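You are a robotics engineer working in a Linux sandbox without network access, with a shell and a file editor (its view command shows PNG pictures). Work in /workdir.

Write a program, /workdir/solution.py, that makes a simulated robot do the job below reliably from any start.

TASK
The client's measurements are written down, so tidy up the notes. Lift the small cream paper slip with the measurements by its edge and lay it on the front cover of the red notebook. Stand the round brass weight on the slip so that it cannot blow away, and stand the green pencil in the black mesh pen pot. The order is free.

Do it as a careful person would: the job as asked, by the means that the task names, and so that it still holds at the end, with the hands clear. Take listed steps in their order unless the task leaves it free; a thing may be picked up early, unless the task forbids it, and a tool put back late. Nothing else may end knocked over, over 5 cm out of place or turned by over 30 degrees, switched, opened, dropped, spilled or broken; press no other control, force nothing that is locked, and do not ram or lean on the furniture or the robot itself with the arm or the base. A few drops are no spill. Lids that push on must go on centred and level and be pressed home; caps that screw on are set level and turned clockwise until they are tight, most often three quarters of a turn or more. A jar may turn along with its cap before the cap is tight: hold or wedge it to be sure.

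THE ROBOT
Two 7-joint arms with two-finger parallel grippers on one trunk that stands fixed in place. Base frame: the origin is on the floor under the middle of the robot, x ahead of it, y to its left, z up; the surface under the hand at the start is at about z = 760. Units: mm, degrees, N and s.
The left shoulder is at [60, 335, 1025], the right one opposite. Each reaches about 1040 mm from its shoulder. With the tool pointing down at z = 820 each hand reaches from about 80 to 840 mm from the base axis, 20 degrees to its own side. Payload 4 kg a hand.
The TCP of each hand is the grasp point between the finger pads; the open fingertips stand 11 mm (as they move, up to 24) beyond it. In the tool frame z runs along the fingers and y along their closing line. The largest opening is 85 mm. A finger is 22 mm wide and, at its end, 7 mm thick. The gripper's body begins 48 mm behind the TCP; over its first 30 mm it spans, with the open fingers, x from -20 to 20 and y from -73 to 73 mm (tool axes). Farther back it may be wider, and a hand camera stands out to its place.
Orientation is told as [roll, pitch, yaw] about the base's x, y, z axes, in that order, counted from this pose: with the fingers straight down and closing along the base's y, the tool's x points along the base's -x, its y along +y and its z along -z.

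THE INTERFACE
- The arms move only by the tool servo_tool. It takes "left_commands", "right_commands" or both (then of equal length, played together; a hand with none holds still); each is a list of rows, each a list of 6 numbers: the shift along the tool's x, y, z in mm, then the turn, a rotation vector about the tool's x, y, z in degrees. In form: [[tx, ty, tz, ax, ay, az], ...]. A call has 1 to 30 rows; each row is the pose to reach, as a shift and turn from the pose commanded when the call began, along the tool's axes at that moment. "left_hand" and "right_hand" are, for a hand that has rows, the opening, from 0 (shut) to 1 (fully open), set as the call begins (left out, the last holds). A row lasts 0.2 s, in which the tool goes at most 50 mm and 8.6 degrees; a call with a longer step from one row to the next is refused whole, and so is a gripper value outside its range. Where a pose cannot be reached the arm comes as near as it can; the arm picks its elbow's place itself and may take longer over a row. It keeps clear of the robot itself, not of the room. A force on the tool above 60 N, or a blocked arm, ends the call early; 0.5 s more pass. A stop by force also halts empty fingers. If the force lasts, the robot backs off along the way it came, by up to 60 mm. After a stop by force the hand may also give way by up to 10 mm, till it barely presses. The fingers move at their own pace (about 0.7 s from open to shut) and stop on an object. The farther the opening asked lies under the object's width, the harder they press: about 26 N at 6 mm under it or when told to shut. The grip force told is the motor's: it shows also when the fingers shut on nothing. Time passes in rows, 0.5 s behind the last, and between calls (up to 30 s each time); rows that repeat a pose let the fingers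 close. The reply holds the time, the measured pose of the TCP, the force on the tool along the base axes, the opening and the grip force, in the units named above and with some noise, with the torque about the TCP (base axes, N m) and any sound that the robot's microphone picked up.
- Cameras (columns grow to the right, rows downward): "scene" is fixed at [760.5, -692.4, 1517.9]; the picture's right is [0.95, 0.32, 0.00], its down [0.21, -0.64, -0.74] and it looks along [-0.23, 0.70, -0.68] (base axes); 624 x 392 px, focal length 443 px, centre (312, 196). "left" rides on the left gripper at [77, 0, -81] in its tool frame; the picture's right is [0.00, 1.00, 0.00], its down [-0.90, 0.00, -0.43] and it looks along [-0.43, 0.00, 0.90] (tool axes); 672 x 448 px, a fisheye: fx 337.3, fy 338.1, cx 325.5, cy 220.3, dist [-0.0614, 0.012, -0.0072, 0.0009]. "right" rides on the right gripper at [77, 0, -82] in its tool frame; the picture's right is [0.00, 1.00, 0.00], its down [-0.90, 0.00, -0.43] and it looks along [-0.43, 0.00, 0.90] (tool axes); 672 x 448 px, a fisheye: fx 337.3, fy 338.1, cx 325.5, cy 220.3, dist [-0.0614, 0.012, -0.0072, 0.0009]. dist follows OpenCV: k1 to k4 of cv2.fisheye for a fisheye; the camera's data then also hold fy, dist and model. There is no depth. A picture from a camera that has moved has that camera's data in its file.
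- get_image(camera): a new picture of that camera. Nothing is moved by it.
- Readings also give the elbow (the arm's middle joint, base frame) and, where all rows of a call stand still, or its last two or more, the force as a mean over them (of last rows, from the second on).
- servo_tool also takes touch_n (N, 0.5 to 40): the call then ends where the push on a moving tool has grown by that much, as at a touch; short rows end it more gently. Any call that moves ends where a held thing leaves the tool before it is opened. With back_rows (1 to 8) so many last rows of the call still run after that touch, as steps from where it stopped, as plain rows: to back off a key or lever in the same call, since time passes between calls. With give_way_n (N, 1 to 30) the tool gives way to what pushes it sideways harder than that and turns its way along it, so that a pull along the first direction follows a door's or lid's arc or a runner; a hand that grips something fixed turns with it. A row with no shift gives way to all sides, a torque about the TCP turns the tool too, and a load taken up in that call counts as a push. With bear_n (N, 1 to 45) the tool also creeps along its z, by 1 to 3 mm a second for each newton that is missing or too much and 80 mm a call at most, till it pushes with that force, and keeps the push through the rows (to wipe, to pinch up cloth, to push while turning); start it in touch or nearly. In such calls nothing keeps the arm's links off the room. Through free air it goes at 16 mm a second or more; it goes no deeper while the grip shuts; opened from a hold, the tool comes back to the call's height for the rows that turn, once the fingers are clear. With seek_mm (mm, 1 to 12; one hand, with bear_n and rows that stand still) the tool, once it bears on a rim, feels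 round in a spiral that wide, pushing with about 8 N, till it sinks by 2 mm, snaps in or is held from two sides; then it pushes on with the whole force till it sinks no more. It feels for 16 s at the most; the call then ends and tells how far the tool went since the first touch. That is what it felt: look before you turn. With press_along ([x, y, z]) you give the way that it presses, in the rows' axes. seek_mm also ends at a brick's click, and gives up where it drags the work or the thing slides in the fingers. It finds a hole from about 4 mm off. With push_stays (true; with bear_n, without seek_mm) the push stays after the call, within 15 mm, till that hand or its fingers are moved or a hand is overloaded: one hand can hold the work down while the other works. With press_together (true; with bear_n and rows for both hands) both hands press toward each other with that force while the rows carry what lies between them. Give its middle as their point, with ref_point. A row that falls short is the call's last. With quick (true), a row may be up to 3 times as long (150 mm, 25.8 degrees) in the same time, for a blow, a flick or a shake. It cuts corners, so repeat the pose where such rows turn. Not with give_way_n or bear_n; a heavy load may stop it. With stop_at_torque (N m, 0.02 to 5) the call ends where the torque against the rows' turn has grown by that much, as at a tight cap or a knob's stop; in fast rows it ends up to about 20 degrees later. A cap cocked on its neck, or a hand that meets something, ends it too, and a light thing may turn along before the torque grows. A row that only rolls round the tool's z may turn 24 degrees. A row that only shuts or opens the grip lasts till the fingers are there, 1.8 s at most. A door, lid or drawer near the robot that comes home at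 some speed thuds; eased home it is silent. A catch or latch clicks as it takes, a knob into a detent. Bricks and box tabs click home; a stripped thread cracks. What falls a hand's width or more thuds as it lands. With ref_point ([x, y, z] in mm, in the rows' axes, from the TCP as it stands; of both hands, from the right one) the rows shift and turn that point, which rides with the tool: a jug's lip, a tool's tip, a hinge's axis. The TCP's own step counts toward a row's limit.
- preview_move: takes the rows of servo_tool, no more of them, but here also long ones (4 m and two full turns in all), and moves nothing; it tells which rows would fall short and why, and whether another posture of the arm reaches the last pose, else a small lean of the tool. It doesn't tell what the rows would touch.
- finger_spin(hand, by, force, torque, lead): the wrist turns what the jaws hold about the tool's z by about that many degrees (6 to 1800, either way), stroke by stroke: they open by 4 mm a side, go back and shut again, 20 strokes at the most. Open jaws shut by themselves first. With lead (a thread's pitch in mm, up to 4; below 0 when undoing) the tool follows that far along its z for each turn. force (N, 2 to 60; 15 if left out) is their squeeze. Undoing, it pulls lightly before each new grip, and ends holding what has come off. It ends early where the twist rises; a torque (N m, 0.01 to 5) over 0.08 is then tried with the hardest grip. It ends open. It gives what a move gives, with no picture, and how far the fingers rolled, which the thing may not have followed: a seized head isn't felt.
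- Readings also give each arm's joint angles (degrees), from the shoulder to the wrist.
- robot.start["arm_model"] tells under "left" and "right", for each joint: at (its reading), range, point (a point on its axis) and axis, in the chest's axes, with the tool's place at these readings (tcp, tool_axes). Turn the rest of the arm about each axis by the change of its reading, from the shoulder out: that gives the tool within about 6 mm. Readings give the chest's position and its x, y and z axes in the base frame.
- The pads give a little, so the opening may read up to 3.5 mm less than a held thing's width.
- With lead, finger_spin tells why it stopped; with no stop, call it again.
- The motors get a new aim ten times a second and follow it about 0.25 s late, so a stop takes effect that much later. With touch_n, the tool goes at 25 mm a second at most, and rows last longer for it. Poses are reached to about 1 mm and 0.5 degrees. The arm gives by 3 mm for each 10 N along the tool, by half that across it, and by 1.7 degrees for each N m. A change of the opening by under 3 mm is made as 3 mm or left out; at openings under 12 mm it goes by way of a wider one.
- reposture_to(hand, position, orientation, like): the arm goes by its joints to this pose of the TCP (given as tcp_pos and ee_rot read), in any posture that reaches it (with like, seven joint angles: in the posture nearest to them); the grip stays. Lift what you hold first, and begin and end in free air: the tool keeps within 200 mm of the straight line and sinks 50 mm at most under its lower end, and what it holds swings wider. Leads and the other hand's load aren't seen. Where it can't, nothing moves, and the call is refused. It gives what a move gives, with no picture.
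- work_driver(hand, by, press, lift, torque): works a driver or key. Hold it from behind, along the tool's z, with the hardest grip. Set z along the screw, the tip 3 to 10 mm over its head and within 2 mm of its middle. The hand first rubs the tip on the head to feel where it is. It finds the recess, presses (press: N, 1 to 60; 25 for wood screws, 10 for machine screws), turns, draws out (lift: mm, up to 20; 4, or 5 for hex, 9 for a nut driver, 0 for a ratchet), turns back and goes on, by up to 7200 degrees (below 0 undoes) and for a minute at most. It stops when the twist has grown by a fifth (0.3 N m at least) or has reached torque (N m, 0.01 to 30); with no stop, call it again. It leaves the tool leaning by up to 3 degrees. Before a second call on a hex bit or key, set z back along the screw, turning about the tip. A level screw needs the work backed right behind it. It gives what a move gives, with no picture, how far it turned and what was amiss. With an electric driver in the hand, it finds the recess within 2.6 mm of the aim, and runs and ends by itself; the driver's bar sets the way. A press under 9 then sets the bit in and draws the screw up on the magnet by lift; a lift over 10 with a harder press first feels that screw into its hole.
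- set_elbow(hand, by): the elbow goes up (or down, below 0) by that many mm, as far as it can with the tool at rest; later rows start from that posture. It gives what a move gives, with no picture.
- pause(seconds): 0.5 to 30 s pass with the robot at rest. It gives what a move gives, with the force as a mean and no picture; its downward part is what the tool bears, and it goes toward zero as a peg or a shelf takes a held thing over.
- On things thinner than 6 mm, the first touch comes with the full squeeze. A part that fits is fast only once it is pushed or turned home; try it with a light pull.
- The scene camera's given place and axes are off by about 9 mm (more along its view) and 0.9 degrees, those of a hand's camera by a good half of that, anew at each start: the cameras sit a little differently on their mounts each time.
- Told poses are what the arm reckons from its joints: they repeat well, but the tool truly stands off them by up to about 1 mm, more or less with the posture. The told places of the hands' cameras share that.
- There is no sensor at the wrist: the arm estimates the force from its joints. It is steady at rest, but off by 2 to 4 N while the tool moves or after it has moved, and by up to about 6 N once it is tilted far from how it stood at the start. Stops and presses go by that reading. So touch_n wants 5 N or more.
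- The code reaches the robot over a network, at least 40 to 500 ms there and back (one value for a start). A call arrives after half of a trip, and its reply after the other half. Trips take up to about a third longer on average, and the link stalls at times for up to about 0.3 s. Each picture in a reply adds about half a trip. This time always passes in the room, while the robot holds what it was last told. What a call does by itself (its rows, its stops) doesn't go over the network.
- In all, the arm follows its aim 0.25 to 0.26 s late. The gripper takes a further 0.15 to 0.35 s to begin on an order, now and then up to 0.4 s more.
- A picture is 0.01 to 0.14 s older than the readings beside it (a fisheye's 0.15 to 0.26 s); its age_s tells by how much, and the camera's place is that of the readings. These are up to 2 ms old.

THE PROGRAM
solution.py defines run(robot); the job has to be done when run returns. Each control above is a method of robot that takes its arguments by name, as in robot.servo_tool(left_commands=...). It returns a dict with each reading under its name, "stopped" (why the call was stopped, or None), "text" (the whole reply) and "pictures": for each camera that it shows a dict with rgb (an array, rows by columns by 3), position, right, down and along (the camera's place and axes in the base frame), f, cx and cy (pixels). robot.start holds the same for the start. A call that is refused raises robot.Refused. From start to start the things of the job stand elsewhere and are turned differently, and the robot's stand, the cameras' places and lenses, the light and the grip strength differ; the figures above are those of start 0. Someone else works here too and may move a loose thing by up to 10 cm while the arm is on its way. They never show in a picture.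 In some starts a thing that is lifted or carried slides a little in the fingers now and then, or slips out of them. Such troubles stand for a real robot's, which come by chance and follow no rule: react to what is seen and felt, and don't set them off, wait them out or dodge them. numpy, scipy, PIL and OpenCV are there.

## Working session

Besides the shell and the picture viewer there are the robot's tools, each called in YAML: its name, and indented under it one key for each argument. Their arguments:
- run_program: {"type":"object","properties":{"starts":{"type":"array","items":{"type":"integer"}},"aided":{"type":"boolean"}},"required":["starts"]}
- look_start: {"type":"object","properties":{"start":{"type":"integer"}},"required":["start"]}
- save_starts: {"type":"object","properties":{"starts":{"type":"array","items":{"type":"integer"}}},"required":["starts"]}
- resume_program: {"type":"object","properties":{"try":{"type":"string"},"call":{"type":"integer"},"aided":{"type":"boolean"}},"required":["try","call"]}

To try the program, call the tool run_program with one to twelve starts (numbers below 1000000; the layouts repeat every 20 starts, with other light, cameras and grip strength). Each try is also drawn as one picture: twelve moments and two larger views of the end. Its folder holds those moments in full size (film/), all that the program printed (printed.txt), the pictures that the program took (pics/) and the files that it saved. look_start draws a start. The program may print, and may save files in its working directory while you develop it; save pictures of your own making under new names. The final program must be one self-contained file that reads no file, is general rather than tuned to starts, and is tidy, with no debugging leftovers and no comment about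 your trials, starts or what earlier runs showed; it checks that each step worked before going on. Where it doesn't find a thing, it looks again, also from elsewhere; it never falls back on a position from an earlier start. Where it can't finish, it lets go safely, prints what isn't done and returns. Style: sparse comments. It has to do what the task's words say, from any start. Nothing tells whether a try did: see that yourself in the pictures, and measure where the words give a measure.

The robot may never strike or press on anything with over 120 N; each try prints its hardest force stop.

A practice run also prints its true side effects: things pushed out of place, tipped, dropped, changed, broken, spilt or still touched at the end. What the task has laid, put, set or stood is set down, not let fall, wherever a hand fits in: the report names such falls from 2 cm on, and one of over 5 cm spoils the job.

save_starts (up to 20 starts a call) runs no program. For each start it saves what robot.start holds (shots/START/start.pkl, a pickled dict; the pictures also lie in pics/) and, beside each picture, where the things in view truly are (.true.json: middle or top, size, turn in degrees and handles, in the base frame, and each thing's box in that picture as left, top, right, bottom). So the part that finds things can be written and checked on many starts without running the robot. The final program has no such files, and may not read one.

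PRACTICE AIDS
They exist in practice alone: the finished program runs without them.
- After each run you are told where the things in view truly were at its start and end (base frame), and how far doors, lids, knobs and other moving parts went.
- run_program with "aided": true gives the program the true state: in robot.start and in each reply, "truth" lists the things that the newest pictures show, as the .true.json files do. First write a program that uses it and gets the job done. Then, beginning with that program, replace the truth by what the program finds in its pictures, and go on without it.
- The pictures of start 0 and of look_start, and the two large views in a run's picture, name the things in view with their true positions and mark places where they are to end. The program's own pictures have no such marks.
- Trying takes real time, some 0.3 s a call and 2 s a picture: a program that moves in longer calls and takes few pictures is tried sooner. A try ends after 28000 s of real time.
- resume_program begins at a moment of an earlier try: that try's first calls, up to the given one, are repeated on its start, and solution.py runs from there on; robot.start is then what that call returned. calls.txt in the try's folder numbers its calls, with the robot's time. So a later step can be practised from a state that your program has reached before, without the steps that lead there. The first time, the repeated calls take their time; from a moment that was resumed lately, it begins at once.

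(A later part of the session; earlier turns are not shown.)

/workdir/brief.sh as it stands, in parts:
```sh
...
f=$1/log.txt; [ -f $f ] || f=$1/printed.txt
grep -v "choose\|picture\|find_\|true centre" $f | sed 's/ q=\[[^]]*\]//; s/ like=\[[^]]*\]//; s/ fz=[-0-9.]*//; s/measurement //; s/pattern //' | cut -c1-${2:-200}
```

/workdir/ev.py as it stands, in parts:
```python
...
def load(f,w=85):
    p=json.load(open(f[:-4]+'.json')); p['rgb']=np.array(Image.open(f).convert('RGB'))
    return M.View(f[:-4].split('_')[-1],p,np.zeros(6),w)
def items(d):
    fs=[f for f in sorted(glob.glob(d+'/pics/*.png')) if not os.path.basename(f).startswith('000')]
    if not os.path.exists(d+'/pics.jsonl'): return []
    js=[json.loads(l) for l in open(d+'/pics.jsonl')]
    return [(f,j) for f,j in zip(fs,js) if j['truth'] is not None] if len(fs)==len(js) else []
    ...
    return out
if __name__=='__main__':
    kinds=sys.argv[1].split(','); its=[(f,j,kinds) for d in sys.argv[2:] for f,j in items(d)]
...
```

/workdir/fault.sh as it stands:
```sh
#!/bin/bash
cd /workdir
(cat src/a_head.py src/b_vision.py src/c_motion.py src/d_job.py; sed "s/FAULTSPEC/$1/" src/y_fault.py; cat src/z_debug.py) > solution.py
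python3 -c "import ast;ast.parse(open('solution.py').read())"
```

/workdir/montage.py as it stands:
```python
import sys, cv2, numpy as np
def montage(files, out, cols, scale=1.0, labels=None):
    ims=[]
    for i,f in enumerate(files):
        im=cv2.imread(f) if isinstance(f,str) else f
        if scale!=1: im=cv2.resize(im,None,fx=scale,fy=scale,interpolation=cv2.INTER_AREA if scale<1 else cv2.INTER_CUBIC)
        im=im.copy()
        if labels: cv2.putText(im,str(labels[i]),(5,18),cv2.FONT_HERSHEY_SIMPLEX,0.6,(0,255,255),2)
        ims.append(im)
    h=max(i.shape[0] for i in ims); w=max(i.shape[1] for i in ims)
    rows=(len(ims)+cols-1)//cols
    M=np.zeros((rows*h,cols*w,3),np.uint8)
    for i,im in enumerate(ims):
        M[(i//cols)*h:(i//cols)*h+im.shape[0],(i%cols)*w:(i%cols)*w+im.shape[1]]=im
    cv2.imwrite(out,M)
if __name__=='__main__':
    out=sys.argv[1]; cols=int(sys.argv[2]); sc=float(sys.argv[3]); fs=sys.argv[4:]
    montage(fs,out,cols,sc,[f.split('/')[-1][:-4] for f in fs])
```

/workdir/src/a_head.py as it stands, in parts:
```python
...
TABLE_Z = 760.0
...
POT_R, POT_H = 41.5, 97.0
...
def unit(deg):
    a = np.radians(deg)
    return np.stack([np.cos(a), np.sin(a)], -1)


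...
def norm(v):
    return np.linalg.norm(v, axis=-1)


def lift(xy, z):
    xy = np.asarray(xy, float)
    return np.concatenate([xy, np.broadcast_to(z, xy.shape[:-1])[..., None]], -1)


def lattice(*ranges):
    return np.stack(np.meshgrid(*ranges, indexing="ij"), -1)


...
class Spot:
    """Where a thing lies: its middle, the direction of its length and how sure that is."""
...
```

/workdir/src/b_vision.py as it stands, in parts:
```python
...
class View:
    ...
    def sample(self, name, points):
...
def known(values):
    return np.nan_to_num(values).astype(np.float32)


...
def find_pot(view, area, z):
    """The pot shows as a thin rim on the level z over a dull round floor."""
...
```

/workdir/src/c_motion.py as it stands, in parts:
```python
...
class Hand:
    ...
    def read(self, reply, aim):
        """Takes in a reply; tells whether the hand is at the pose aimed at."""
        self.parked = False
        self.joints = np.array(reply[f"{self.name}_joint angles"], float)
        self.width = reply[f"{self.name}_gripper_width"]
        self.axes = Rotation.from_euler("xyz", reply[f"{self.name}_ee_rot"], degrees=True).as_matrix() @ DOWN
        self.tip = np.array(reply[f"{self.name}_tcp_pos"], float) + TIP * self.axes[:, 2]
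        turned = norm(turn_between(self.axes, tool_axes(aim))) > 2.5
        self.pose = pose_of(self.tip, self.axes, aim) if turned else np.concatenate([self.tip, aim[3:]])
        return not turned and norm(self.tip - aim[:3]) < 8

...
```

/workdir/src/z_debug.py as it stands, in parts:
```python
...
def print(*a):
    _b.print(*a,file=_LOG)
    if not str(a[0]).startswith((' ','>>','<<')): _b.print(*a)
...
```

View /workdir/tmp/m.png

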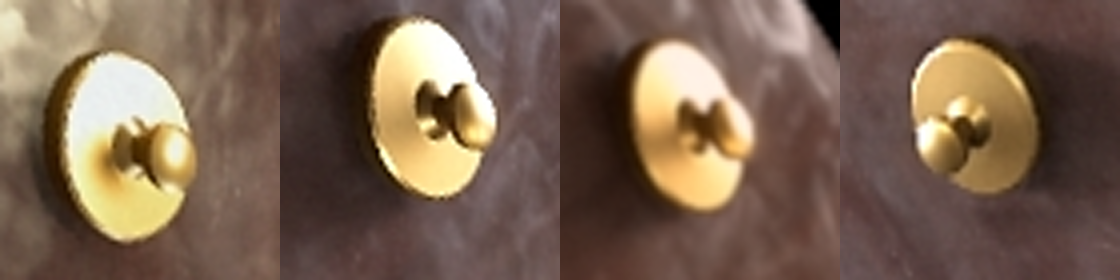

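```bash
cd /workdir && ./fault.sh "('slip', 0.05, 1.0)" && OMP_NUM_THREADS=1 python3 dry.py 3 2>&1 | tail -3
```

```text
done
== 3 t=170 calls=68 pics=22 short=0 cpu=4 draw_slip:27 carry_slip:5 carry_slip:3 hand_for/R:1 hand_for/R:9
```

run_program:
  starts: [40,41,42,43,44,45]
  aided: true

```text
start 40: the program ran to its end; ended at 245 s after 114 calls; force stops 0; side effects: none; picture: runs/018_start40/film.png
truly, at the start (base frame, mm): measurement slip middle [750.0, 140.0, 760.0], its own corners [[685.0, 76.0, 760.0], [789.0, 58.0, 760.0], [815.0, 204.0, 760.0], [711.0, 222.0, 760.0]], 100% lying open; notebook middle [324.0, 103.0, 766.0], turned 180.0 degrees; pattern weight middle [711.0, -27.0, 777.0], turned -44.0 degrees; pencil middle [450.0, -121.0, 763.0], turned -90.0 degrees; pen pot middle [773.0, -263.0, 809.0], turned 95.0 degrees
truly, at the end (base frame, mm): measurement slip middle [322.0, 103.0, 773.0], its own corners [[258.0, 38.0, 773.0], [362.0, 21.0, 773.0], [386.0, 167.0, 773.0], [283.0, 184.0, 773.0]], 100% lying open; notebook middle [324.0, 103.0, 766.0], turned 180.0 degrees; pattern weight middle [320.0, 104.0, 790.0], turned -44.0 degrees; pencil middle [799.0, -278.0, 849.0], turned -61.0 degrees; pen pot middle [773.0, -263.0, 809.0], turned 95.0 degrees
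FAULT dropped slip at [619. 160. 928. -79.  50. -90.]
trouble: the slip slipped out of the fingers
done

start 41: the program ran to its end; ended at 249 s after 114 calls; force stops 0; side effects: none; picture: runs/018_start41/film.png
truly, at the start (base frame, mm): measurement slip middle [700.0, 90.0, 760.0], its own corners [[635.0, 26.0, 760.0], [739.0, 8.0, 760.0], [765.0, 154.0, 760.0], [661.0, 172.0, 760.0]], 100% lying open; notebook middle [420.0, 89.0, 766.0], turned 2.0 degrees; pattern weight middle [715.0, -78.0, 777.0], turned 61.0 degrees; pencil middle [400.0, -171.0, 763.0], turned -90.0 degrees; pen pot middle [577.0, -317.0, 809.0], turned 176.0 degrees
truly, at the end (base frame, mm): measurement slip middle [423.0, 91.0, 773.0], its own corners [[373.0, 15.0, 773.0], [478.0, 19.0, 773.0], [472.0, 167.0, 773.0], [367.0, 163.0, 773.0]], 100% lying open; notebook middle [420.0, 89.0, 766.0], turned 2.0 degrees; pattern weight middle [424.0, 91.0, 790.0], turned 62.0 degrees; pencil middle [575.0, -348.0, 849.0], turned -90.0 degrees; pen pot middle [577.0, -317.0, 809.0], turned 176.0 degrees
FAULT dropped slip at [669. 134. 928. -73.  50. -90.]
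trouble: the slip slipped out of the fingers
done

start 42: the program ran to its end; ended at 216 s after 113 calls; force stops 0; side effects: none; picture: runs/018_start42/film.png
truly, at the start (base frame, mm): measurement slip middle [700.0, 140.0, 760.0], its own corners [[635.0, 76.0, 760.0], [739.0, 58.0, 760.0], [765.0, 204.0, 760.0], [661.0, 222.0, 760.0]], 100% lying open; notebook middle [326.0, 158.0, 766.0], turned 33.0 degrees; pattern weight middle [506.0, -111.0, 777.0], turned 150.0 degrees; pencil middle [400.0, -121.0, 763.0], turned -90.0 degrees; pen pot middle [605.0, -202.0, 809.0], turned -4.0 degrees
truly, at the end (base frame, mm): measurement slip middle [328.0, 160.0, 773.0], its own corners [[332.0, 251.0, 773.0], [244.0, 193.0, 773.0], [325.0, 69.0, 773.0], [413.0, 127.0, 773.0]], 100% lying open; notebook middle [326.0, 158.0, 766.0], turned 33.0 degrees; pattern weight middle [329.0, 161.0, 790.0], turned 157.0 degrees; pencil middle [635.0, -210.0, 850.0], turned -15.0 degrees; pen pot middle [605.0, -202.0, 809.0], turned -4.0 degrees
FAULT dropped slip at [ 331.  188.  928. -188.   45.  -90.]
trouble: the slip slipped out of the fingers
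trouble: the fingers missed the weight
done

start 43: the program ran to its end; ended at 246 s after 118 calls; force stops 0; side effects: none; picture: runs/018_start43/film.png
truly, at the start (base frame, mm): measurement slip middle [750.0, 90.0, 760.0], its own corners [[685.0, 26.0, 760.0], [789.0, 8.0, 760.0], [815.0, 154.0, 760.0], [711.0, 172.0, 760.0]], 100% lying open; notebook middle [569.0, 41.0, 766.0], turned 11.0 degrees; pattern weight middle [721.0, -186.0, 777.0], turned 137.0 degrees; pencil middle [450.0, -171.0, 763.0], turned -90.0 degrees; pen pot middle [606.0, -308.0, 809.0], turned 119.0 degrees
truly, at the end (base frame, mm): measurement slip middle [569.0, 40.0, 773.0], its own corners [[527.0, -40.0, 773.0], [631.0, -26.0, 773.0], [611.0, 121.0, 773.0], [507.0, 106.0, 773.0]], 100% lying open; notebook middle [569.0, 41.0, 766.0], turned 11.0 degrees; pattern weight middle [573.0, 42.0, 790.0], turned 140.0 degrees; pencil middle [636.0, -306.0, 848.0], turned -50.0 degrees; pen pot middle [606.0, -308.0, 809.0], turned 119.0 degrees
FAULT dropped slip at [727. 120. 929. -72.  50. -90.]
trouble: the slip slipped out of the fingers
trouble: the left hand didn't get there: out of reach
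done

start 44: the program ran to its end; ended at 243 s after 116 calls; force stops 0; side effects: none; picture: runs/018_start44/film.png
truly, at the start (base frame, mm): measurement slip middle [700.0, 140.0, 760.0], its own corners [[635.0, 76.0, 760.0], [739.0, 58.0, 760.0], [765.0, 204.0, 760.0], [661.0, 222.0, 760.0]], 100% lying open; notebook middle [525.0, 98.0, 766.0], turned 156.0 degrees; pattern weight middle [752.0, -63.0, 777.0], turned 75.0 degrees; pencil middle [400.0, -121.0, 763.0], turned -90.0 degrees; pen pot middle [618.0, -224.0, 809.0], turned 137.0 degrees
truly, at the end (base frame, mm): measurement slip middle [521.0, 101.0, 773.0], its own corners [[444.0, 52.0, 773.0], [542.0, 13.0, 773.0], [597.0, 150.0, 773.0], [500.0, 189.0, 773.0]], 100% lying open; notebook middle [525.0, 98.0, 766.0], turned 156.0 degrees; pattern weight middle [522.0, 102.0, 790.0], turned 74.0 degrees; pencil middle [632.0, -251.0, 849.0], turned -106.0 degrees; pen pot middle [618.0, -224.0, 809.0], turned 137.0 degrees
FAULT dropped slip at [598. 119. 929. -96.  50. -90.]
trouble: the slip slipped out of the fingers
done

start 45: the program ran to its end; ended at 268 s after 123 calls; force stops 0; side effects: none; picture: runs/018_start45/film.png
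truly, at the start (base frame, mm): measurement slip middle [750.0, 140.0, 760.0], its own corners [[685.0, 76.0, 760.0], [789.0, 58.0, 760.0], [815.0, 204.0, 760.0], [711.0, 222.0, 760.0]], 100% lying open; notebook middle [402.0, 133.0, 766.0], turned -44.0 degrees; pattern weight middle [634.0, 47.0, 777.0], turned 166.0 degrees; pencil middle [450.0, -121.0, 763.0], turned -90.0 degrees; pen pot middle [673.0, -227.0, 809.0], turned -100.0 degrees
truly, at the end (base frame, mm): measurement slip middle [405.0, 132.0, 773.0], its own corners [[315.0, 119.0, 773.0], [387.0, 43.0, 773.0], [495.0, 145.0, 773.0], [422.0, 221.0, 773.0]], 100% lying open; notebook middle [402.0, 133.0, 766.0], turned -44.0 degrees; pattern weight middle [406.0, 130.0, 790.0], turned 167.0 degrees; pencil middle [698.0, -245.0, 849.0], turned -27.0 degrees; pen pot middle [673.0, -227.0, 809.0], turned -100.0 degrees
FAULT dropped slip at [ 491.  134.  928. -116.   50.  -90.]
trouble: the slip slipped out of the fingers
done
```

```bash
cd /workdir && for s in 40 41 42 43 44 45; do echo "== $s"; sed -n '/FAULT/,/>> weigh_down/p' runs/018_start$s/log.txt | grep "^>>\|trouble\|~ " | grep -v moved | sed 's/measurement //; s/yaw None tilt None//' | cut -c1-100 | head -14; done; grep -B8 "out of reach" runs/018_start43/log.txt | cut -c1-330;  python3 montage.py tmp/m.png 3 0.7 $(for s in 40 41 42 43 44 45; do ls runs/018_start$s/film/*.png | sed -n 12p; done)
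```

```text
== 40
trouble: the slip slipped out of the fingers
>> let_go
>> lay_slip
>> search
>> slide_to_edge
>> draw_slip
      ~ slip [576.0, 131.0, 760.0] -> [575.0, 231.0, 760.0]  open 1.0
      ~ slip [575.0, 231.0, 760.0] -> [574.0, 234.0, 760.0]  open 1.0
>> lay_slip
>> carry_slip
      ~ slip [574.0, 233.0, 761.0] -> [593.0, 180.0, 884.0]  open 0.48
      ~ slip [592.0, 182.0, 883.0] -> [311.0, 48.0, 883.0]  open 0.47
      ~ slip [311.0, 50.0, 883.0] -> [322.0, 105.0, 781.0]  open 0.98
      ~ slip [322.0, 105.0, 781.0] -> [322.0, 103.0, 776.0]  open 1.0
== 41
trouble: the slip slipped out of the fingers
>> let_go
>> lay_slip
>> search
>> slide_to_edge
>> draw_slip
      ~ slip [685.0, 117.0, 760.0] -> [678.0, 182.0, 760.0]  open 1.0
      ~ slip [678.0, 182.0, 760.0] -> [676.0, 184.0, 759.0]  open 1.0
>> lay_slip
>> carry_slip
      ~ slip [676.0, 184.0, 760.0] -> [697.0, 128.0, 886.0]  open 0.52
      ~ slip [696.0, 130.0, 886.0] -> [425.0, 33.0, 886.0]  open 0.51
      ~ slip [425.0, 33.0, 886.0] -> [423.0, 94.0, 781.0]  open 0.98
      ~ slip [423.0, 94.0, 781.0] -> [423.0, 92.0, 776.0]  open 1.0
== 42
trouble: the slip slipped out of the fingers
>> let_go
>> lay_slip
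>> search
>> draw_slip
      ~ slip [306.0, 155.0, 773.0] -> [329.0, 160.0, 773.0]  open 1.0
>> lay_slip
>> weigh_down
== 43
trouble: the slip slipped out of the fingers
>> let_go
>> lay_slip
>> search
>> slide_to_edge
>> draw_slip
      ~ slip [775.0, 113.0, 760.0] -> [776.0, 180.0, 760.0]  open 1.0
      ~ slip [776.0, 180.0, 760.0] -> [774.0, 184.0, 759.0]  open 1.0
trouble: the left hand didn't get there: out of reach
>> let_go
>> lay_slip
>> carry_slip
      ~ slip [774.0, 184.0, 760.0] -> [794.0, 129.0, 886.0]  open 0.5
      ~ slip [794.0, 129.0, 886.0] -> [794.0, 126.0, 887.0]  open 0.56
== 44
trouble: the slip slipped out of the fingers
>> let_go
>> lay_slip
>> search
>> slide_to_edge
>> draw_slip
      ~ slip [670.0, 88.0, 762.0] -> [713.0, 131.0, 760.0]  open 1.0
      ~ slip [713.0, 131.0, 760.0] -> [729.0, 233.0, 760.0]  open 1.0
      ~ slip [729.0, 233.0, 760.0] -> [727.0, 235.0, 759.0]  open 1.0
>> lay_slip
>> carry_slip
      ~ slip [727.0, 235.0, 761.0] -> [743.0, 181.0, 883.0]  open 0.46
      ~ slip [743.0, 182.0, 883.0] -> [500.0, 48.0, 882.0]  open 0.5
      ~ slip [500.0, 48.0, 882.0] -> [501.0, 51.0, 882.0]  open 0.44
== 45
trouble: the slip slipped out of the fingers
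>> let_go
>> lay_slip
>> search
>> slide_to_edge
>> draw_slip
      ~ slip [543.0, 87.0, 762.0] -> [624.0, 168.0, 760.0]  open 1.0
      ~ slip [624.0, 168.0, 760.0] -> [652.0, 235.0, 759.0]  open 1.0
>> lay_slip
>> carry_slip
      ~ slip [651.0, 236.0, 761.0] -> [670.0, 182.0, 886.0]  open 0.51
      ~ slip [670.0, 182.0, 887.0] -> [363.0, 92.0, 886.0]  open 0.53
      ~ slip [364.0, 92.0, 885.0] -> [407.0, 133.0, 781.0]  open 0.99
      ~ slip [407.0, 133.0, 781.0] -> [406.0, 132.0, 776.0]  open 1.0
>> moved
  [49] picture scene
    saw scene notebook [573.2, 41.1] 101 s=0.96 err=[4.2, 0.1]; pot [605.9, -308.7] 0 s=0.88 err=[-0.1, -0.7]
<< moved False
  [50] t=111.9 servo left 12 {'bear_n': 6.0} p=[777.7, 168.2, 786.0] w=0.0 fz=7.3 q=[18, 63, 11, 53, -10, 51, -95] 
      ~ measurement slip [775.0, 113.0, 760.0] -> [776.0, 180.0, 760.0] yaw None tilt None open 1.0
  [51] t=113.0 servo left 2 {} p=[775.9, 170.1, 793.4] w=0.0 fz=-1.0 q=[18, 63, 12, 50, -9, 54, -96] 
      ~ measurement slip [776.0, 180.0, 760.0] -> [774.0, 184.0, 759.0] yaw None tilt None open 1.0
trouble: the left hand didn't get there: out of reach
```

View /workdir/tmp/m.png

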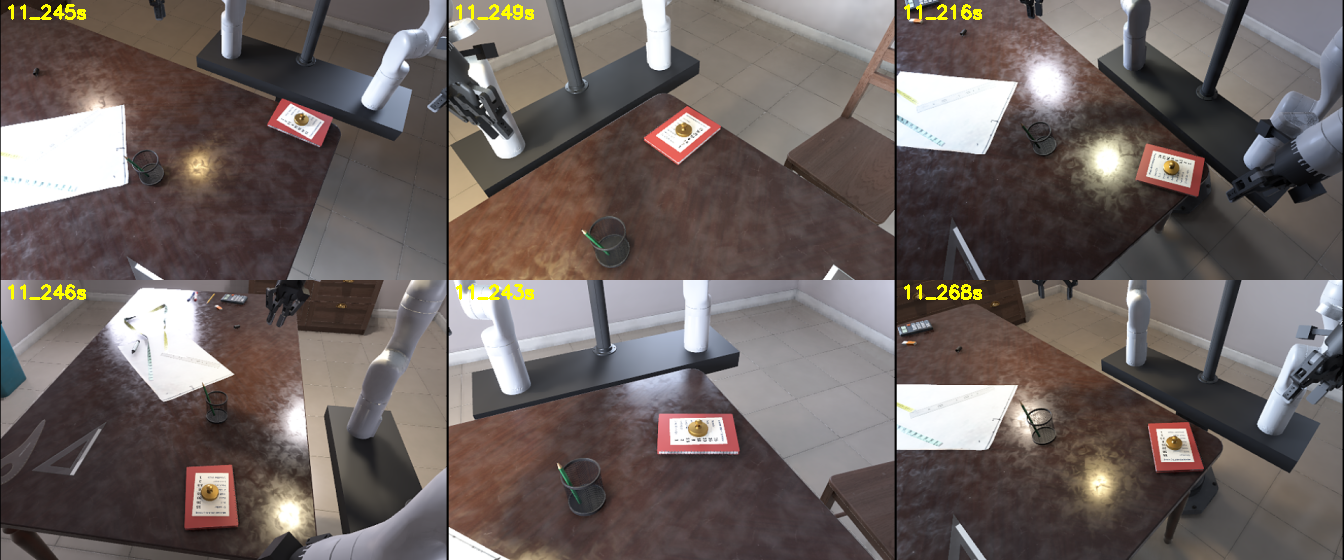

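```bash
cd /workdir && sed -i 's/return not turned and norm(self.tip - aim\[:3\]) < 8/return not turned and norm(self.tip - aim[:3]) < 12/' src/c_motion.py && grep -n "< 12\|> 8 " src/c_motion.py; ./fault.sh "('pencil', 0.02, 1.0)"
```

```text
163:        return not turned and norm(self.tip - aim[:3]) < 12
263:        if norm(self.tip - goal[:3]) > 8 or not arrived:
```

run_program:
  starts: [46,47,48,49,50,51]
  aided: true

```text
start 46: the program ran to its end; ended at 259 s after 136 calls; force stops 0; side effects: none; picture: runs/019_start46/film.png
truly, at the start (base frame, mm): measurement slip middle [750.0, 190.0, 760.0], its own corners [[685.0, 126.0, 760.0], [789.0, 108.0, 760.0], [815.0, 254.0, 760.0], [711.0, 272.0, 760.0]], 100% lying open; notebook middle [500.0, 180.0, 766.0], turned 122.0 degrees; pattern weight middle [739.0, 15.0, 777.0], turned -12.0 degrees; pencil middle [450.0, -71.0, 763.0], turned -90.0 degrees; pen pot middle [652.0, -146.0, 809.0], turned -102.0 degrees
truly, at the end (base frame, mm): measurement slip middle [496.0, 183.0, 773.0], its own corners [[405.0, 191.0, 773.0], [459.0, 100.0, 773.0], [586.0, 175.0, 773.0], [533.0, 266.0, 773.0]], 100% lying open; notebook middle [500.0, 180.0, 766.0], turned 122.0 degrees; pattern weight middle [497.0, 182.0, 790.0], turned -9.0 degrees; pencil middle [679.0, -159.0, 849.0], turned -25.0 degrees; pen pot middle [652.0, -146.0, 809.0], turned -102.0 degrees
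trouble: the fingers missed the weight
FAULT dropped pencil at [ 489. -112.  965.  -70.  -19.    0.]
trouble: the pencil slipped out of the fingers
done

start 47: the program ran to its end; ended at 295 s after 126 calls; force stops 0; side effects: none; picture: runs/019_start47/film.png
truly, at the start (base frame, mm): measurement slip middle [700.0, 190.0, 760.0], its own corners [[635.0, 126.0, 760.0], [739.0, 108.0, 760.0], [765.0, 254.0, 760.0], [661.0, 272.0, 760.0]], 100% lying open; notebook middle [304.0, 153.0, 766.0], turned 14.0 degrees; pattern weight middle [506.0, 13.0, 777.0], turned -13.0 degrees; pencil middle [400.0, -71.0, 763.0], turned -90.0 degrees; pen pot middle [508.0, -146.0, 809.0], turned -131.0 degrees
truly, at the end (base frame, mm): measurement slip middle [310.0, 153.0, 773.0], its own corners [[334.0, 241.0, 773.0], [236.0, 205.0, 773.0], [286.0, 66.0, 774.0], [385.0, 101.0, 774.0]], 100% lying open; notebook middle [304.0, 153.0, 767.0], turned 14.0 degrees; pattern weight middle [312.0, 152.0, 790.0], turned -14.0 degrees; pencil middle [517.0, -135.0, 834.0], turned 62.0 degrees; pen pot middle [508.0, -146.0, 809.0], turned -131.0 degrees
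trouble: the fingers missed the weight
FAULT dropped pencil at [ 414. -125.  985.  -50.  -12.    0.]
trouble: the pencil slipped out of the fingers
done

start 48: the program ran to its end; ended at 250 s after 128 calls; force stops 0; side effects: none; picture: runs/019_start48/film.png
truly, at the start (base frame, mm): measurement slip middle [700.0, 140.0, 760.0], its own corners [[635.0, 76.0, 760.0], [739.0, 58.0, 760.0], [765.0, 204.0, 760.0], [661.0, 222.0, 760.0]], 100% lying open; notebook middle [379.0, 141.0, 766.0], turned -17.0 degrees; pattern weight middle [647.0, 6.0, 777.0], turned -141.0 degrees; pencil middle [400.0, -121.0, 763.0], turned -90.0 degrees; pen pot middle [521.0, -203.0, 809.0], turned 160.0 degrees
truly, at the end (base frame, mm): measurement slip middle [382.0, 140.0, 773.0], its own corners [[310.0, 83.0, 773.0], [411.0, 54.0, 773.0], [453.0, 196.0, 773.0], [352.0, 225.0, 773.0]], 100% lying open; notebook middle [379.0, 141.0, 766.0], turned -17.0 degrees; pattern weight middle [381.0, 139.0, 790.0], turned -140.0 degrees; pencil middle [526.0, -233.0, 849.0], turned -33.0 degrees; pen pot middle [521.0, -203.0, 809.0], turned 160.0 degrees
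trouble: the fingers missed the weight
FAULT dropped pencil at [ 459. -144. 1002.  -80.    6.    0.]
trouble: the pencil slipped out of the fingers
done

start 49: the program ran to its end; ended at 251 s after 120 calls; force stops 0; side effects: none; picture: runs/019_start49/film.png
truly, at the start (base frame, mm): measurement slip middle [700.0, 90.0, 760.0], its own corners [[635.0, 26.0, 760.0], [739.0, 8.0, 760.0], [765.0, 154.0, 760.0], [661.0, 172.0, 760.0]], 100% lying open; notebook middle [330.0, 98.0, 766.0], turned 11.0 degrees; pattern weight middle [687.0, -59.0, 777.0], turned -60.0 degrees; pencil middle [400.0, -171.0, 763.0], turned -90.0 degrees; pen pot middle [665.0, -272.0, 809.0], turned 170.0 degrees
truly, at the end (base frame, mm): measurement slip middle [333.0, 97.0, 773.0], its own corners [[276.0, 26.0, 773.0], [381.0, 20.0, 773.0], [389.0, 168.0, 773.0], [284.0, 174.0, 773.0]], 100% lying open; notebook middle [330.0, 98.0, 766.0], turned 11.0 degrees; pattern weight middle [334.0, 99.0, 790.0], turned -56.0 degrees; pencil middle [681.0, -298.0, 850.0], turned -87.0 degrees; pen pot middle [665.0, -272.0, 809.0], turned 170.0 degrees
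FAULT dropped pencil at [ 424. -213.  926.  -86.  -33.    0.]
trouble: the pencil slipped out of the fingers
done

start 50: the program ran to its end; ended at 218 s after 102 calls; force stops 0; side effects: none; picture: runs/019_start50/film.png
truly, at the start (base frame, mm): measurement slip middle [755.0, 86.0, 760.0], its own corners [[690.0, 23.0, 760.0], [793.0, 3.0, 760.0], [821.0, 148.0, 760.0], [718.0, 168.0, 760.0]], 100% lying open; notebook middle [590.0, 82.0, 766.0], turned 152.0 degrees; pattern weight middle [737.0, -212.0, 777.0], turned 116.0 degrees; pencil middle [450.0, -171.0, 763.0], turned -90.0 degrees; pen pot middle [575.0, -287.0, 809.0], turned 156.0 degrees
truly, at the end (base frame, mm): measurement slip middle [589.0, 83.0, 773.0], its own corners [[507.0, 44.0, 773.0], [599.0, -8.0, 773.0], [671.0, 122.0, 773.0], [579.0, 173.0, 773.0]], 100% lying open; notebook middle [590.0, 82.0, 766.0], turned 152.0 degrees; pattern weight middle [589.0, 82.0, 790.0], turned 118.0 degrees; pencil middle [520.0, -323.0, 764.0], turned 9.0 degrees; pen pot middle [575.0, -287.0, 809.0], turned 156.0 degrees
trouble: the fingers missed the weight
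FAULT dropped pencil at [ 504. -214. 1001.  -81.    2.    0.]
trouble: the pencil slipped out of the fingers
done

start 51: the program ran to its end; ended at 226 s after 116 calls; force stops 0; side effects: none; picture: runs/019_start51/film.png
truly, at the start (base frame, mm): measurement slip middle [700.0, 190.0, 760.0], its own corners [[635.0, 126.0, 760.0], [739.0, 108.0, 760.0], [765.0, 254.0, 760.0], [661.0, 272.0, 760.0]], 100% lying open; notebook middle [313.0, 203.0, 766.0], turned 173.0 degrees; pattern weight middle [695.0, -89.0, 777.0], turned 101.0 degrees; pencil middle [400.0, -71.0, 763.0], turned -90.0 degrees; pen pot middle [708.0, -205.0, 809.0], turned -122.0 degrees
truly, at the end (base frame, mm): measurement slip middle [310.0, 205.0, 773.0], its own corners [[246.0, 141.0, 773.0], [350.0, 123.0, 773.0], [374.0, 269.0, 773.0], [271.0, 287.0, 773.0]], 100% lying open; notebook middle [313.0, 203.0, 766.0], turned 173.0 degrees; pattern weight middle [312.0, 207.0, 790.0], turned 101.0 degrees; pencil middle [723.0, -232.0, 849.0], turned -48.0 degrees; pen pot middle [708.0, -205.0, 809.0], turned -122.0 degrees
FAULT dropped pencil at [ 573. -132. 1004.  -69.   11.    0.]
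trouble: the pencil slipped out of the fingers
done
```

```bash
cd /workdir && for s in 50 47; do echo "== $s"; sed -n '/FAULT/,$p' runs/019_start$s/log.txt | sed 's/ q=\[[^]]*\]//; s/ like=\[[^]]*\]//; s/ fz=[-0-9.]*//; s/notebook .*weight [^;]*;//' | grep -v "picture\|choose" | cut -c1-170; done; python3 montage.py tmp/m.png 3 0.7 $(ls runs/019_start50/pics/*.png | tail -6)
```

```text
== 50
FAULT dropped pencil at [ 504. -214. 1001.  -81.    2.    0.]
trouble: the pencil slipped out of the fingers
>> let_go
>> stand_pencil
    saw scene  pot [572.7, -288.9] 0 s=0.82 err=[-2.3, -1.9]
     pencil_stands_in False
  [95] t=204.4 repos right 0 {} p=[481.3, -378.4, 1069.7] w=0.0 
  [96] t=206.3 servo right 1 {'right_hand': 1.0} p=[481.1, -378.2, 1069.4] w=85.3 
    saw right  pot [574.2, -287.4] 0 s=0.86 err=[-0.8, -0.4]
  [98] t=210.4 repos right 0 {} p=[499.4, -246.5, 1090.0] w=85.3 
    saw right pot [575.7, -287.4] 0 s=0.91 err=[0.7, -0.4]
     pencil_stands_in True
<< stand_pencil True
  [101] t=217.6 repos right 0 {} p=[423.2, -395.1, 1132.5] w=85.3 
>> moved
    saw scene  pot [575.7, -287.3] 0 s=0.91 err=[0.7, -0.3]
<< moved False
done
== 47
FAULT dropped pencil at [ 414. -125.  985.  -50.  -12.    0.]
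trouble: the pencil slipped out of the fingers
>> let_go
>> stand_pencil
    saw scene  pot [509.5, -147.4] 0 s=0.84 err=[1.5, -1.4]
     pencil_stands_in False
  [91] t=220.9 repos right 0 {} p=[469.1, -276.1, 1065.1] w=0.0 
  [92] t=223.0 servo right 1 {'right_hand': 1.0} p=[469.1, -275.9, 1065.1] w=85.3 
    saw right pot [509.4, -148.8] 0 s=0.82 err=[1.4, -2.8]
  [94] t=227.7 repos right 0 {} p=[425.1, -131.9, 1089.8] w=85.3 
    saw right pot [510.8, -148.7] 0 s=0.92 err=[2.8, -2.7]
     pencil_stands_in False
>> carry_pencil
>> search
    saw scene  pot [510.8, -148.7] 0 s=0.92 err=[2.8, -2.7]
    saw right pot [510.7, -148.7] 0 s=0.92 err=[2.7, -2.7]; pencil [456.3, -175.4] 310 s=1.00 err=[1.3, -2.4]
  [99] t=235.2 servo right 10 {} p=[494.9, -188.9, 1033.9] w=85.3 
    saw right pot [510.7, -147.3] 0 s=0.61 err=[2.7, -1.3]; pencil [455.4, -174.8] 310 s=0.93 err=[0.4, -1.8]
  [102] t=239.3 servo right 4 {} p=[439.7, -211.4, 969.4] w=85.3 
    saw right pot [509.2, -148.7] 0 s=0.72 err=[1.2, -2.7]; pencil [455.9, -174.5] 311 s=1.00 err=[0.9, -1.5]
  [105] t=252.8 repos right 0 {} p=[418.0, -130.4, 870.4] w=85.3 
  [106] t=254.7 servo right 5 {'right_hand': 0.35} p=[418.4, -129.5, 799.1] w=29.9 
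  [107] t=257.0 servo right 8 {'touch_n': 5} p=[418.0, -129.8, 785.1] w=29.9 ['TOUCH 7 ']
  [108] t=258.2 servo right 1 {} p=[418.0, -129.5, 786.2] w=29.9 
  [109] t=259.9 servo right 1 {'right_hand': 0.0} p=[418.0, -129.6, 786.0] w=8.2 
  [110] t=263.7 servo right 14 {} p=[417.4, -131.9, 917.6] w=8.2 
      ~ pencil [455.0, -173.0, 764.0] -> [454.0, -175.0, 895.0] yaw 45.0 tilt 90
  [111] t=269.4 servo right 24 {} p=[458.6, -223.4, 1037.5] w=8.2 
      ~ pencil [454.0, -175.0, 895.0] -> [467.0, -211.0, 979.0] yaw 54.0 tilt 173
    saw right  pot [510.7, -145.9] 0 s=0.66 err=[2.7, 0.1]
    saw scene notebook [308.1, 152.9] 105 s=0.98 err=[4.1, -0.1]; slip [311.6, 151.8] 110 s=1.00 err=[1.6, -1.2]; pot [510.7, -145.9] 0 s=0.66 err=[2.7, 0.1]
     find_held_pencil [80.56605764  0.         77.80173749]
     true centre in tool [30.4  0.4 27.5] tilt 173 foot z [893.0, 1064.0] est foot [ 464.6 -213.8  907.1]
  [115] t=274.7 servo right 6 {} p=[507.9, -147.5, 1035.6] w=8.2 
      ~ pencil [467.0, -210.0, 978.0] -> [516.0, -137.0, 976.0] yaw 54.0 tilt 171
>> moved
    saw scene  pot [510.7, -145.9] 0 s=0.66 err=[2.7, 0.1]
<< moved False
  [117] t=280.6 servo right 21 {'touch_n': 7} p=[517.0, -138.8, 932.1] w=8.2 
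      ~ pencil [516.0, -138.0, 976.0] -> [524.0, -127.0, 872.0] yaw 54.0 tilt 171
  [118] t=283.8 servo right 12 {'touch_n': 5} p=[518.1, -134.3, 908.3] w=8.2 ['TOUCH 12']
      ~ pencil [524.0, -127.0, 872.0] -> [525.0, -124.0, 849.0] yaw 54.0 tilt 170
  [119] t=285.4 servo right 1 {'right_hand': 0.35} p=[518.1, -134.3, 908.3] w=29.6 
      ~ pencil [525.0, -124.0, 849.0] -> [517.0, -135.0, 834.0] yaw 62.0 tilt 144
  [120] t=287.6 servo right 6 {} p=[490.0, -176.1, 939.6] w=29.6 
  [121] t=289.2 servo right 3 {} p=[467.4, -208.4, 1003.9] w=29.6 
>> stand_pencil
    saw scene slip [311.6, 151.8] 110 s=1.00 err=[1.6, -1.2]; weight [313.7, 150.1] -0 s=0.91 err=[1.7, -1.9]; pot [510.7, -145.9] 0 s=0.66 err=[2.7, 0.1]
     pencil_stands_in True
<< stand_pencil True
  [125] t=294.5 repos right 0 {} p=[423.4, -395.1, 1132.6] w=29.6 
>> moved
    saw scene  pot [510.7, -145.9] 0 s=0.66 err=[2.7, 0.1]
<< moved False
done
```

View /workdir/tmp/m.png

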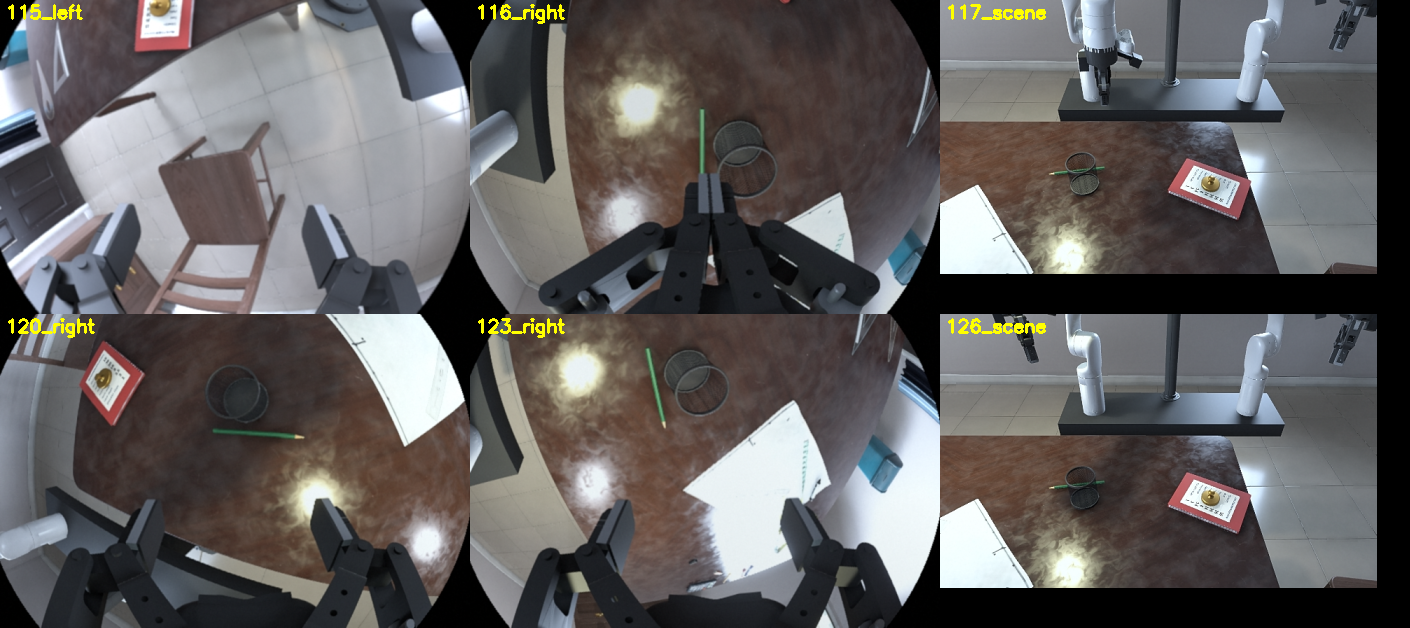

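```bash
cd /workdir && cat > stand_ev.py <<'E'
import pickle,sys,numpy as np
from ev import *
from M import *
feet = lattice(*[np.arange(-36, 37, 4.0)] * 2).reshape(-1, 2); feet = feet[norm(feet) < 37]
ways = lift(34 * unit(np.arange(0, 360, 5)) - feet[:, None], POT_H); ways/=norm(ways)[...,None]
def one(a):
    f,j=a; T={t['name']:t for t in j['truth']}
    if 'pen pot' not in T: return None
    v=load(f,j['w'] if j['w'] is not None else 85); c=np.array(T['pen pot']['centre'][:2])
    pot=find_pot(v,(c-80,c+80),TABLE_Z+POT_H)
    if pot.score<0.4: pot=Spot(c)
    p=T.get('pencil'); st='flat'
    if p and p['centre'][2]>800: st='in' if p['centre'][2]<860 and norm(np.array(p['centre'][:2])-c)<45 else 'held'
    pts=lift(pot.xy+feet,TABLE_Z+4)[:,None,None]+ways[:,:,None]*np.arange(24,150,6.)[:,None]
    g=v.sample('green',pts); vis=np.isfinite(g).mean(); g=known(g)
    return f,st,vis,float(np.percentile(g,30,axis=-1).max()),float(np.percentile(g,50,axis=-1).max())
if __name__=='__main__':
    its=[]
    for d in sys.argv[1:]:
        x=items(d); its+=x[-16:] if '019' in d else x[-9:]
    with Pool(2) as p: R=[r for r in p.map(one,its,4) if r]
    pickle.dump(R,open('tmp/stand.pkl','wb'))
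    sh=lambda f:f.replace('runs/','').replace('/pics','').replace('start','')[:-4]
    for k in (3,4):
      for cam in ('scene','right','left'):
        P=sorted([r for r in R if r[1]=='in' and cam in r[0] and r[2]>.8],key=lambda r:r[k]); N=sorted([r for r in R if r[1]=='flat' and cam in r[0]],key=lambda r:-r[k])
        print(k,cam,len(P),len(N),'pos pct',np.percentile([r[k] for r in P] or [0],[0,10,25,50]).round(2),[(sh(r[0]),round(r[k],2)) for r in P[:3]],'\n   neg',[(sh(r[0]),round(r[k],3)) for r in N[:5]])
E
time OMP_NUM_THREADS=1 python3 stand_ev.py runs/01[1-9]_*
```

```text
3 scene 97 17 pos pct [0.01 0.14 0.26 0.31] [('018_45/142_scene', 0.01), ('018_45/151_scene', 0.02), ('013_2/060_scene', 0.04)] 
   neg [('019_50/126_scene', 0.07), ('019_50/117_scene', 0.053), ('019_49/101_scene', 0.044), ('019_51/108_scene', 0.006), ('019_49/109_scene', 0.005)]
3 right 59 147 pos pct [0.13 0.27 0.31 0.35] [('012_12/108_right', 0.13), ('017_34/125_right', 0.21), ('015_24/107_right', 0.23)] 
   neg [('019_50/120_right', 0.078), ('018_44/113_right', 0.053), ('017_34/099_right', 0.047), ('019_50/116_right', 0.043), ('019_50/098_right', 0.04)]
3 left 0 12 pos pct [0. 0. 0. 0.] [] 
   neg [('012_12/077_left', 0.0), ('012_13/084_left', 0.0), ('012_16/088_left', 0.0), ('012_7/079_left', 0.0), ('012_8/076_left', 0.0)]
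4 scene 97 17 pos pct [0.03 0.17 0.29 0.34] [('018_45/151_scene', 0.03), ('018_45/142_scene', 0.04), ('013_2/060_scene', 0.07)] 
   neg [('019_50/126_scene', 0.149), ('019_50/117_scene', 0.124), ('019_49/101_scene', 0.046), ('019_50/048_scene', 0.041), ('019_50/099_scene', 0.029)]
4 right 59 147 pos pct [0.18 0.3  0.35 0.39] [('012_12/108_right', 0.18), ('015_24/107_right', 0.24), ('018_40/137_right', 0.26)] 
   neg [('019_50/120_right', 0.081), ('018_44/113_right', 0.055), ('017_34/099_right', 0.054), ('019_50/116_right', 0.046), ('018_41/114_right', 0.042)]
4 left 0 12 pos pct [0. 0. 0. 0.] [] 
   neg [('012_12/077_left', 0.0), ('012_13/084_left', 0.0), ('012_16/088_left', 0.0), ('012_7/079_left', 0.0), ('012_8/076_left', 0.0)]
real	0m20.534s
user	0m35.464s
sys	0m4.159s
```

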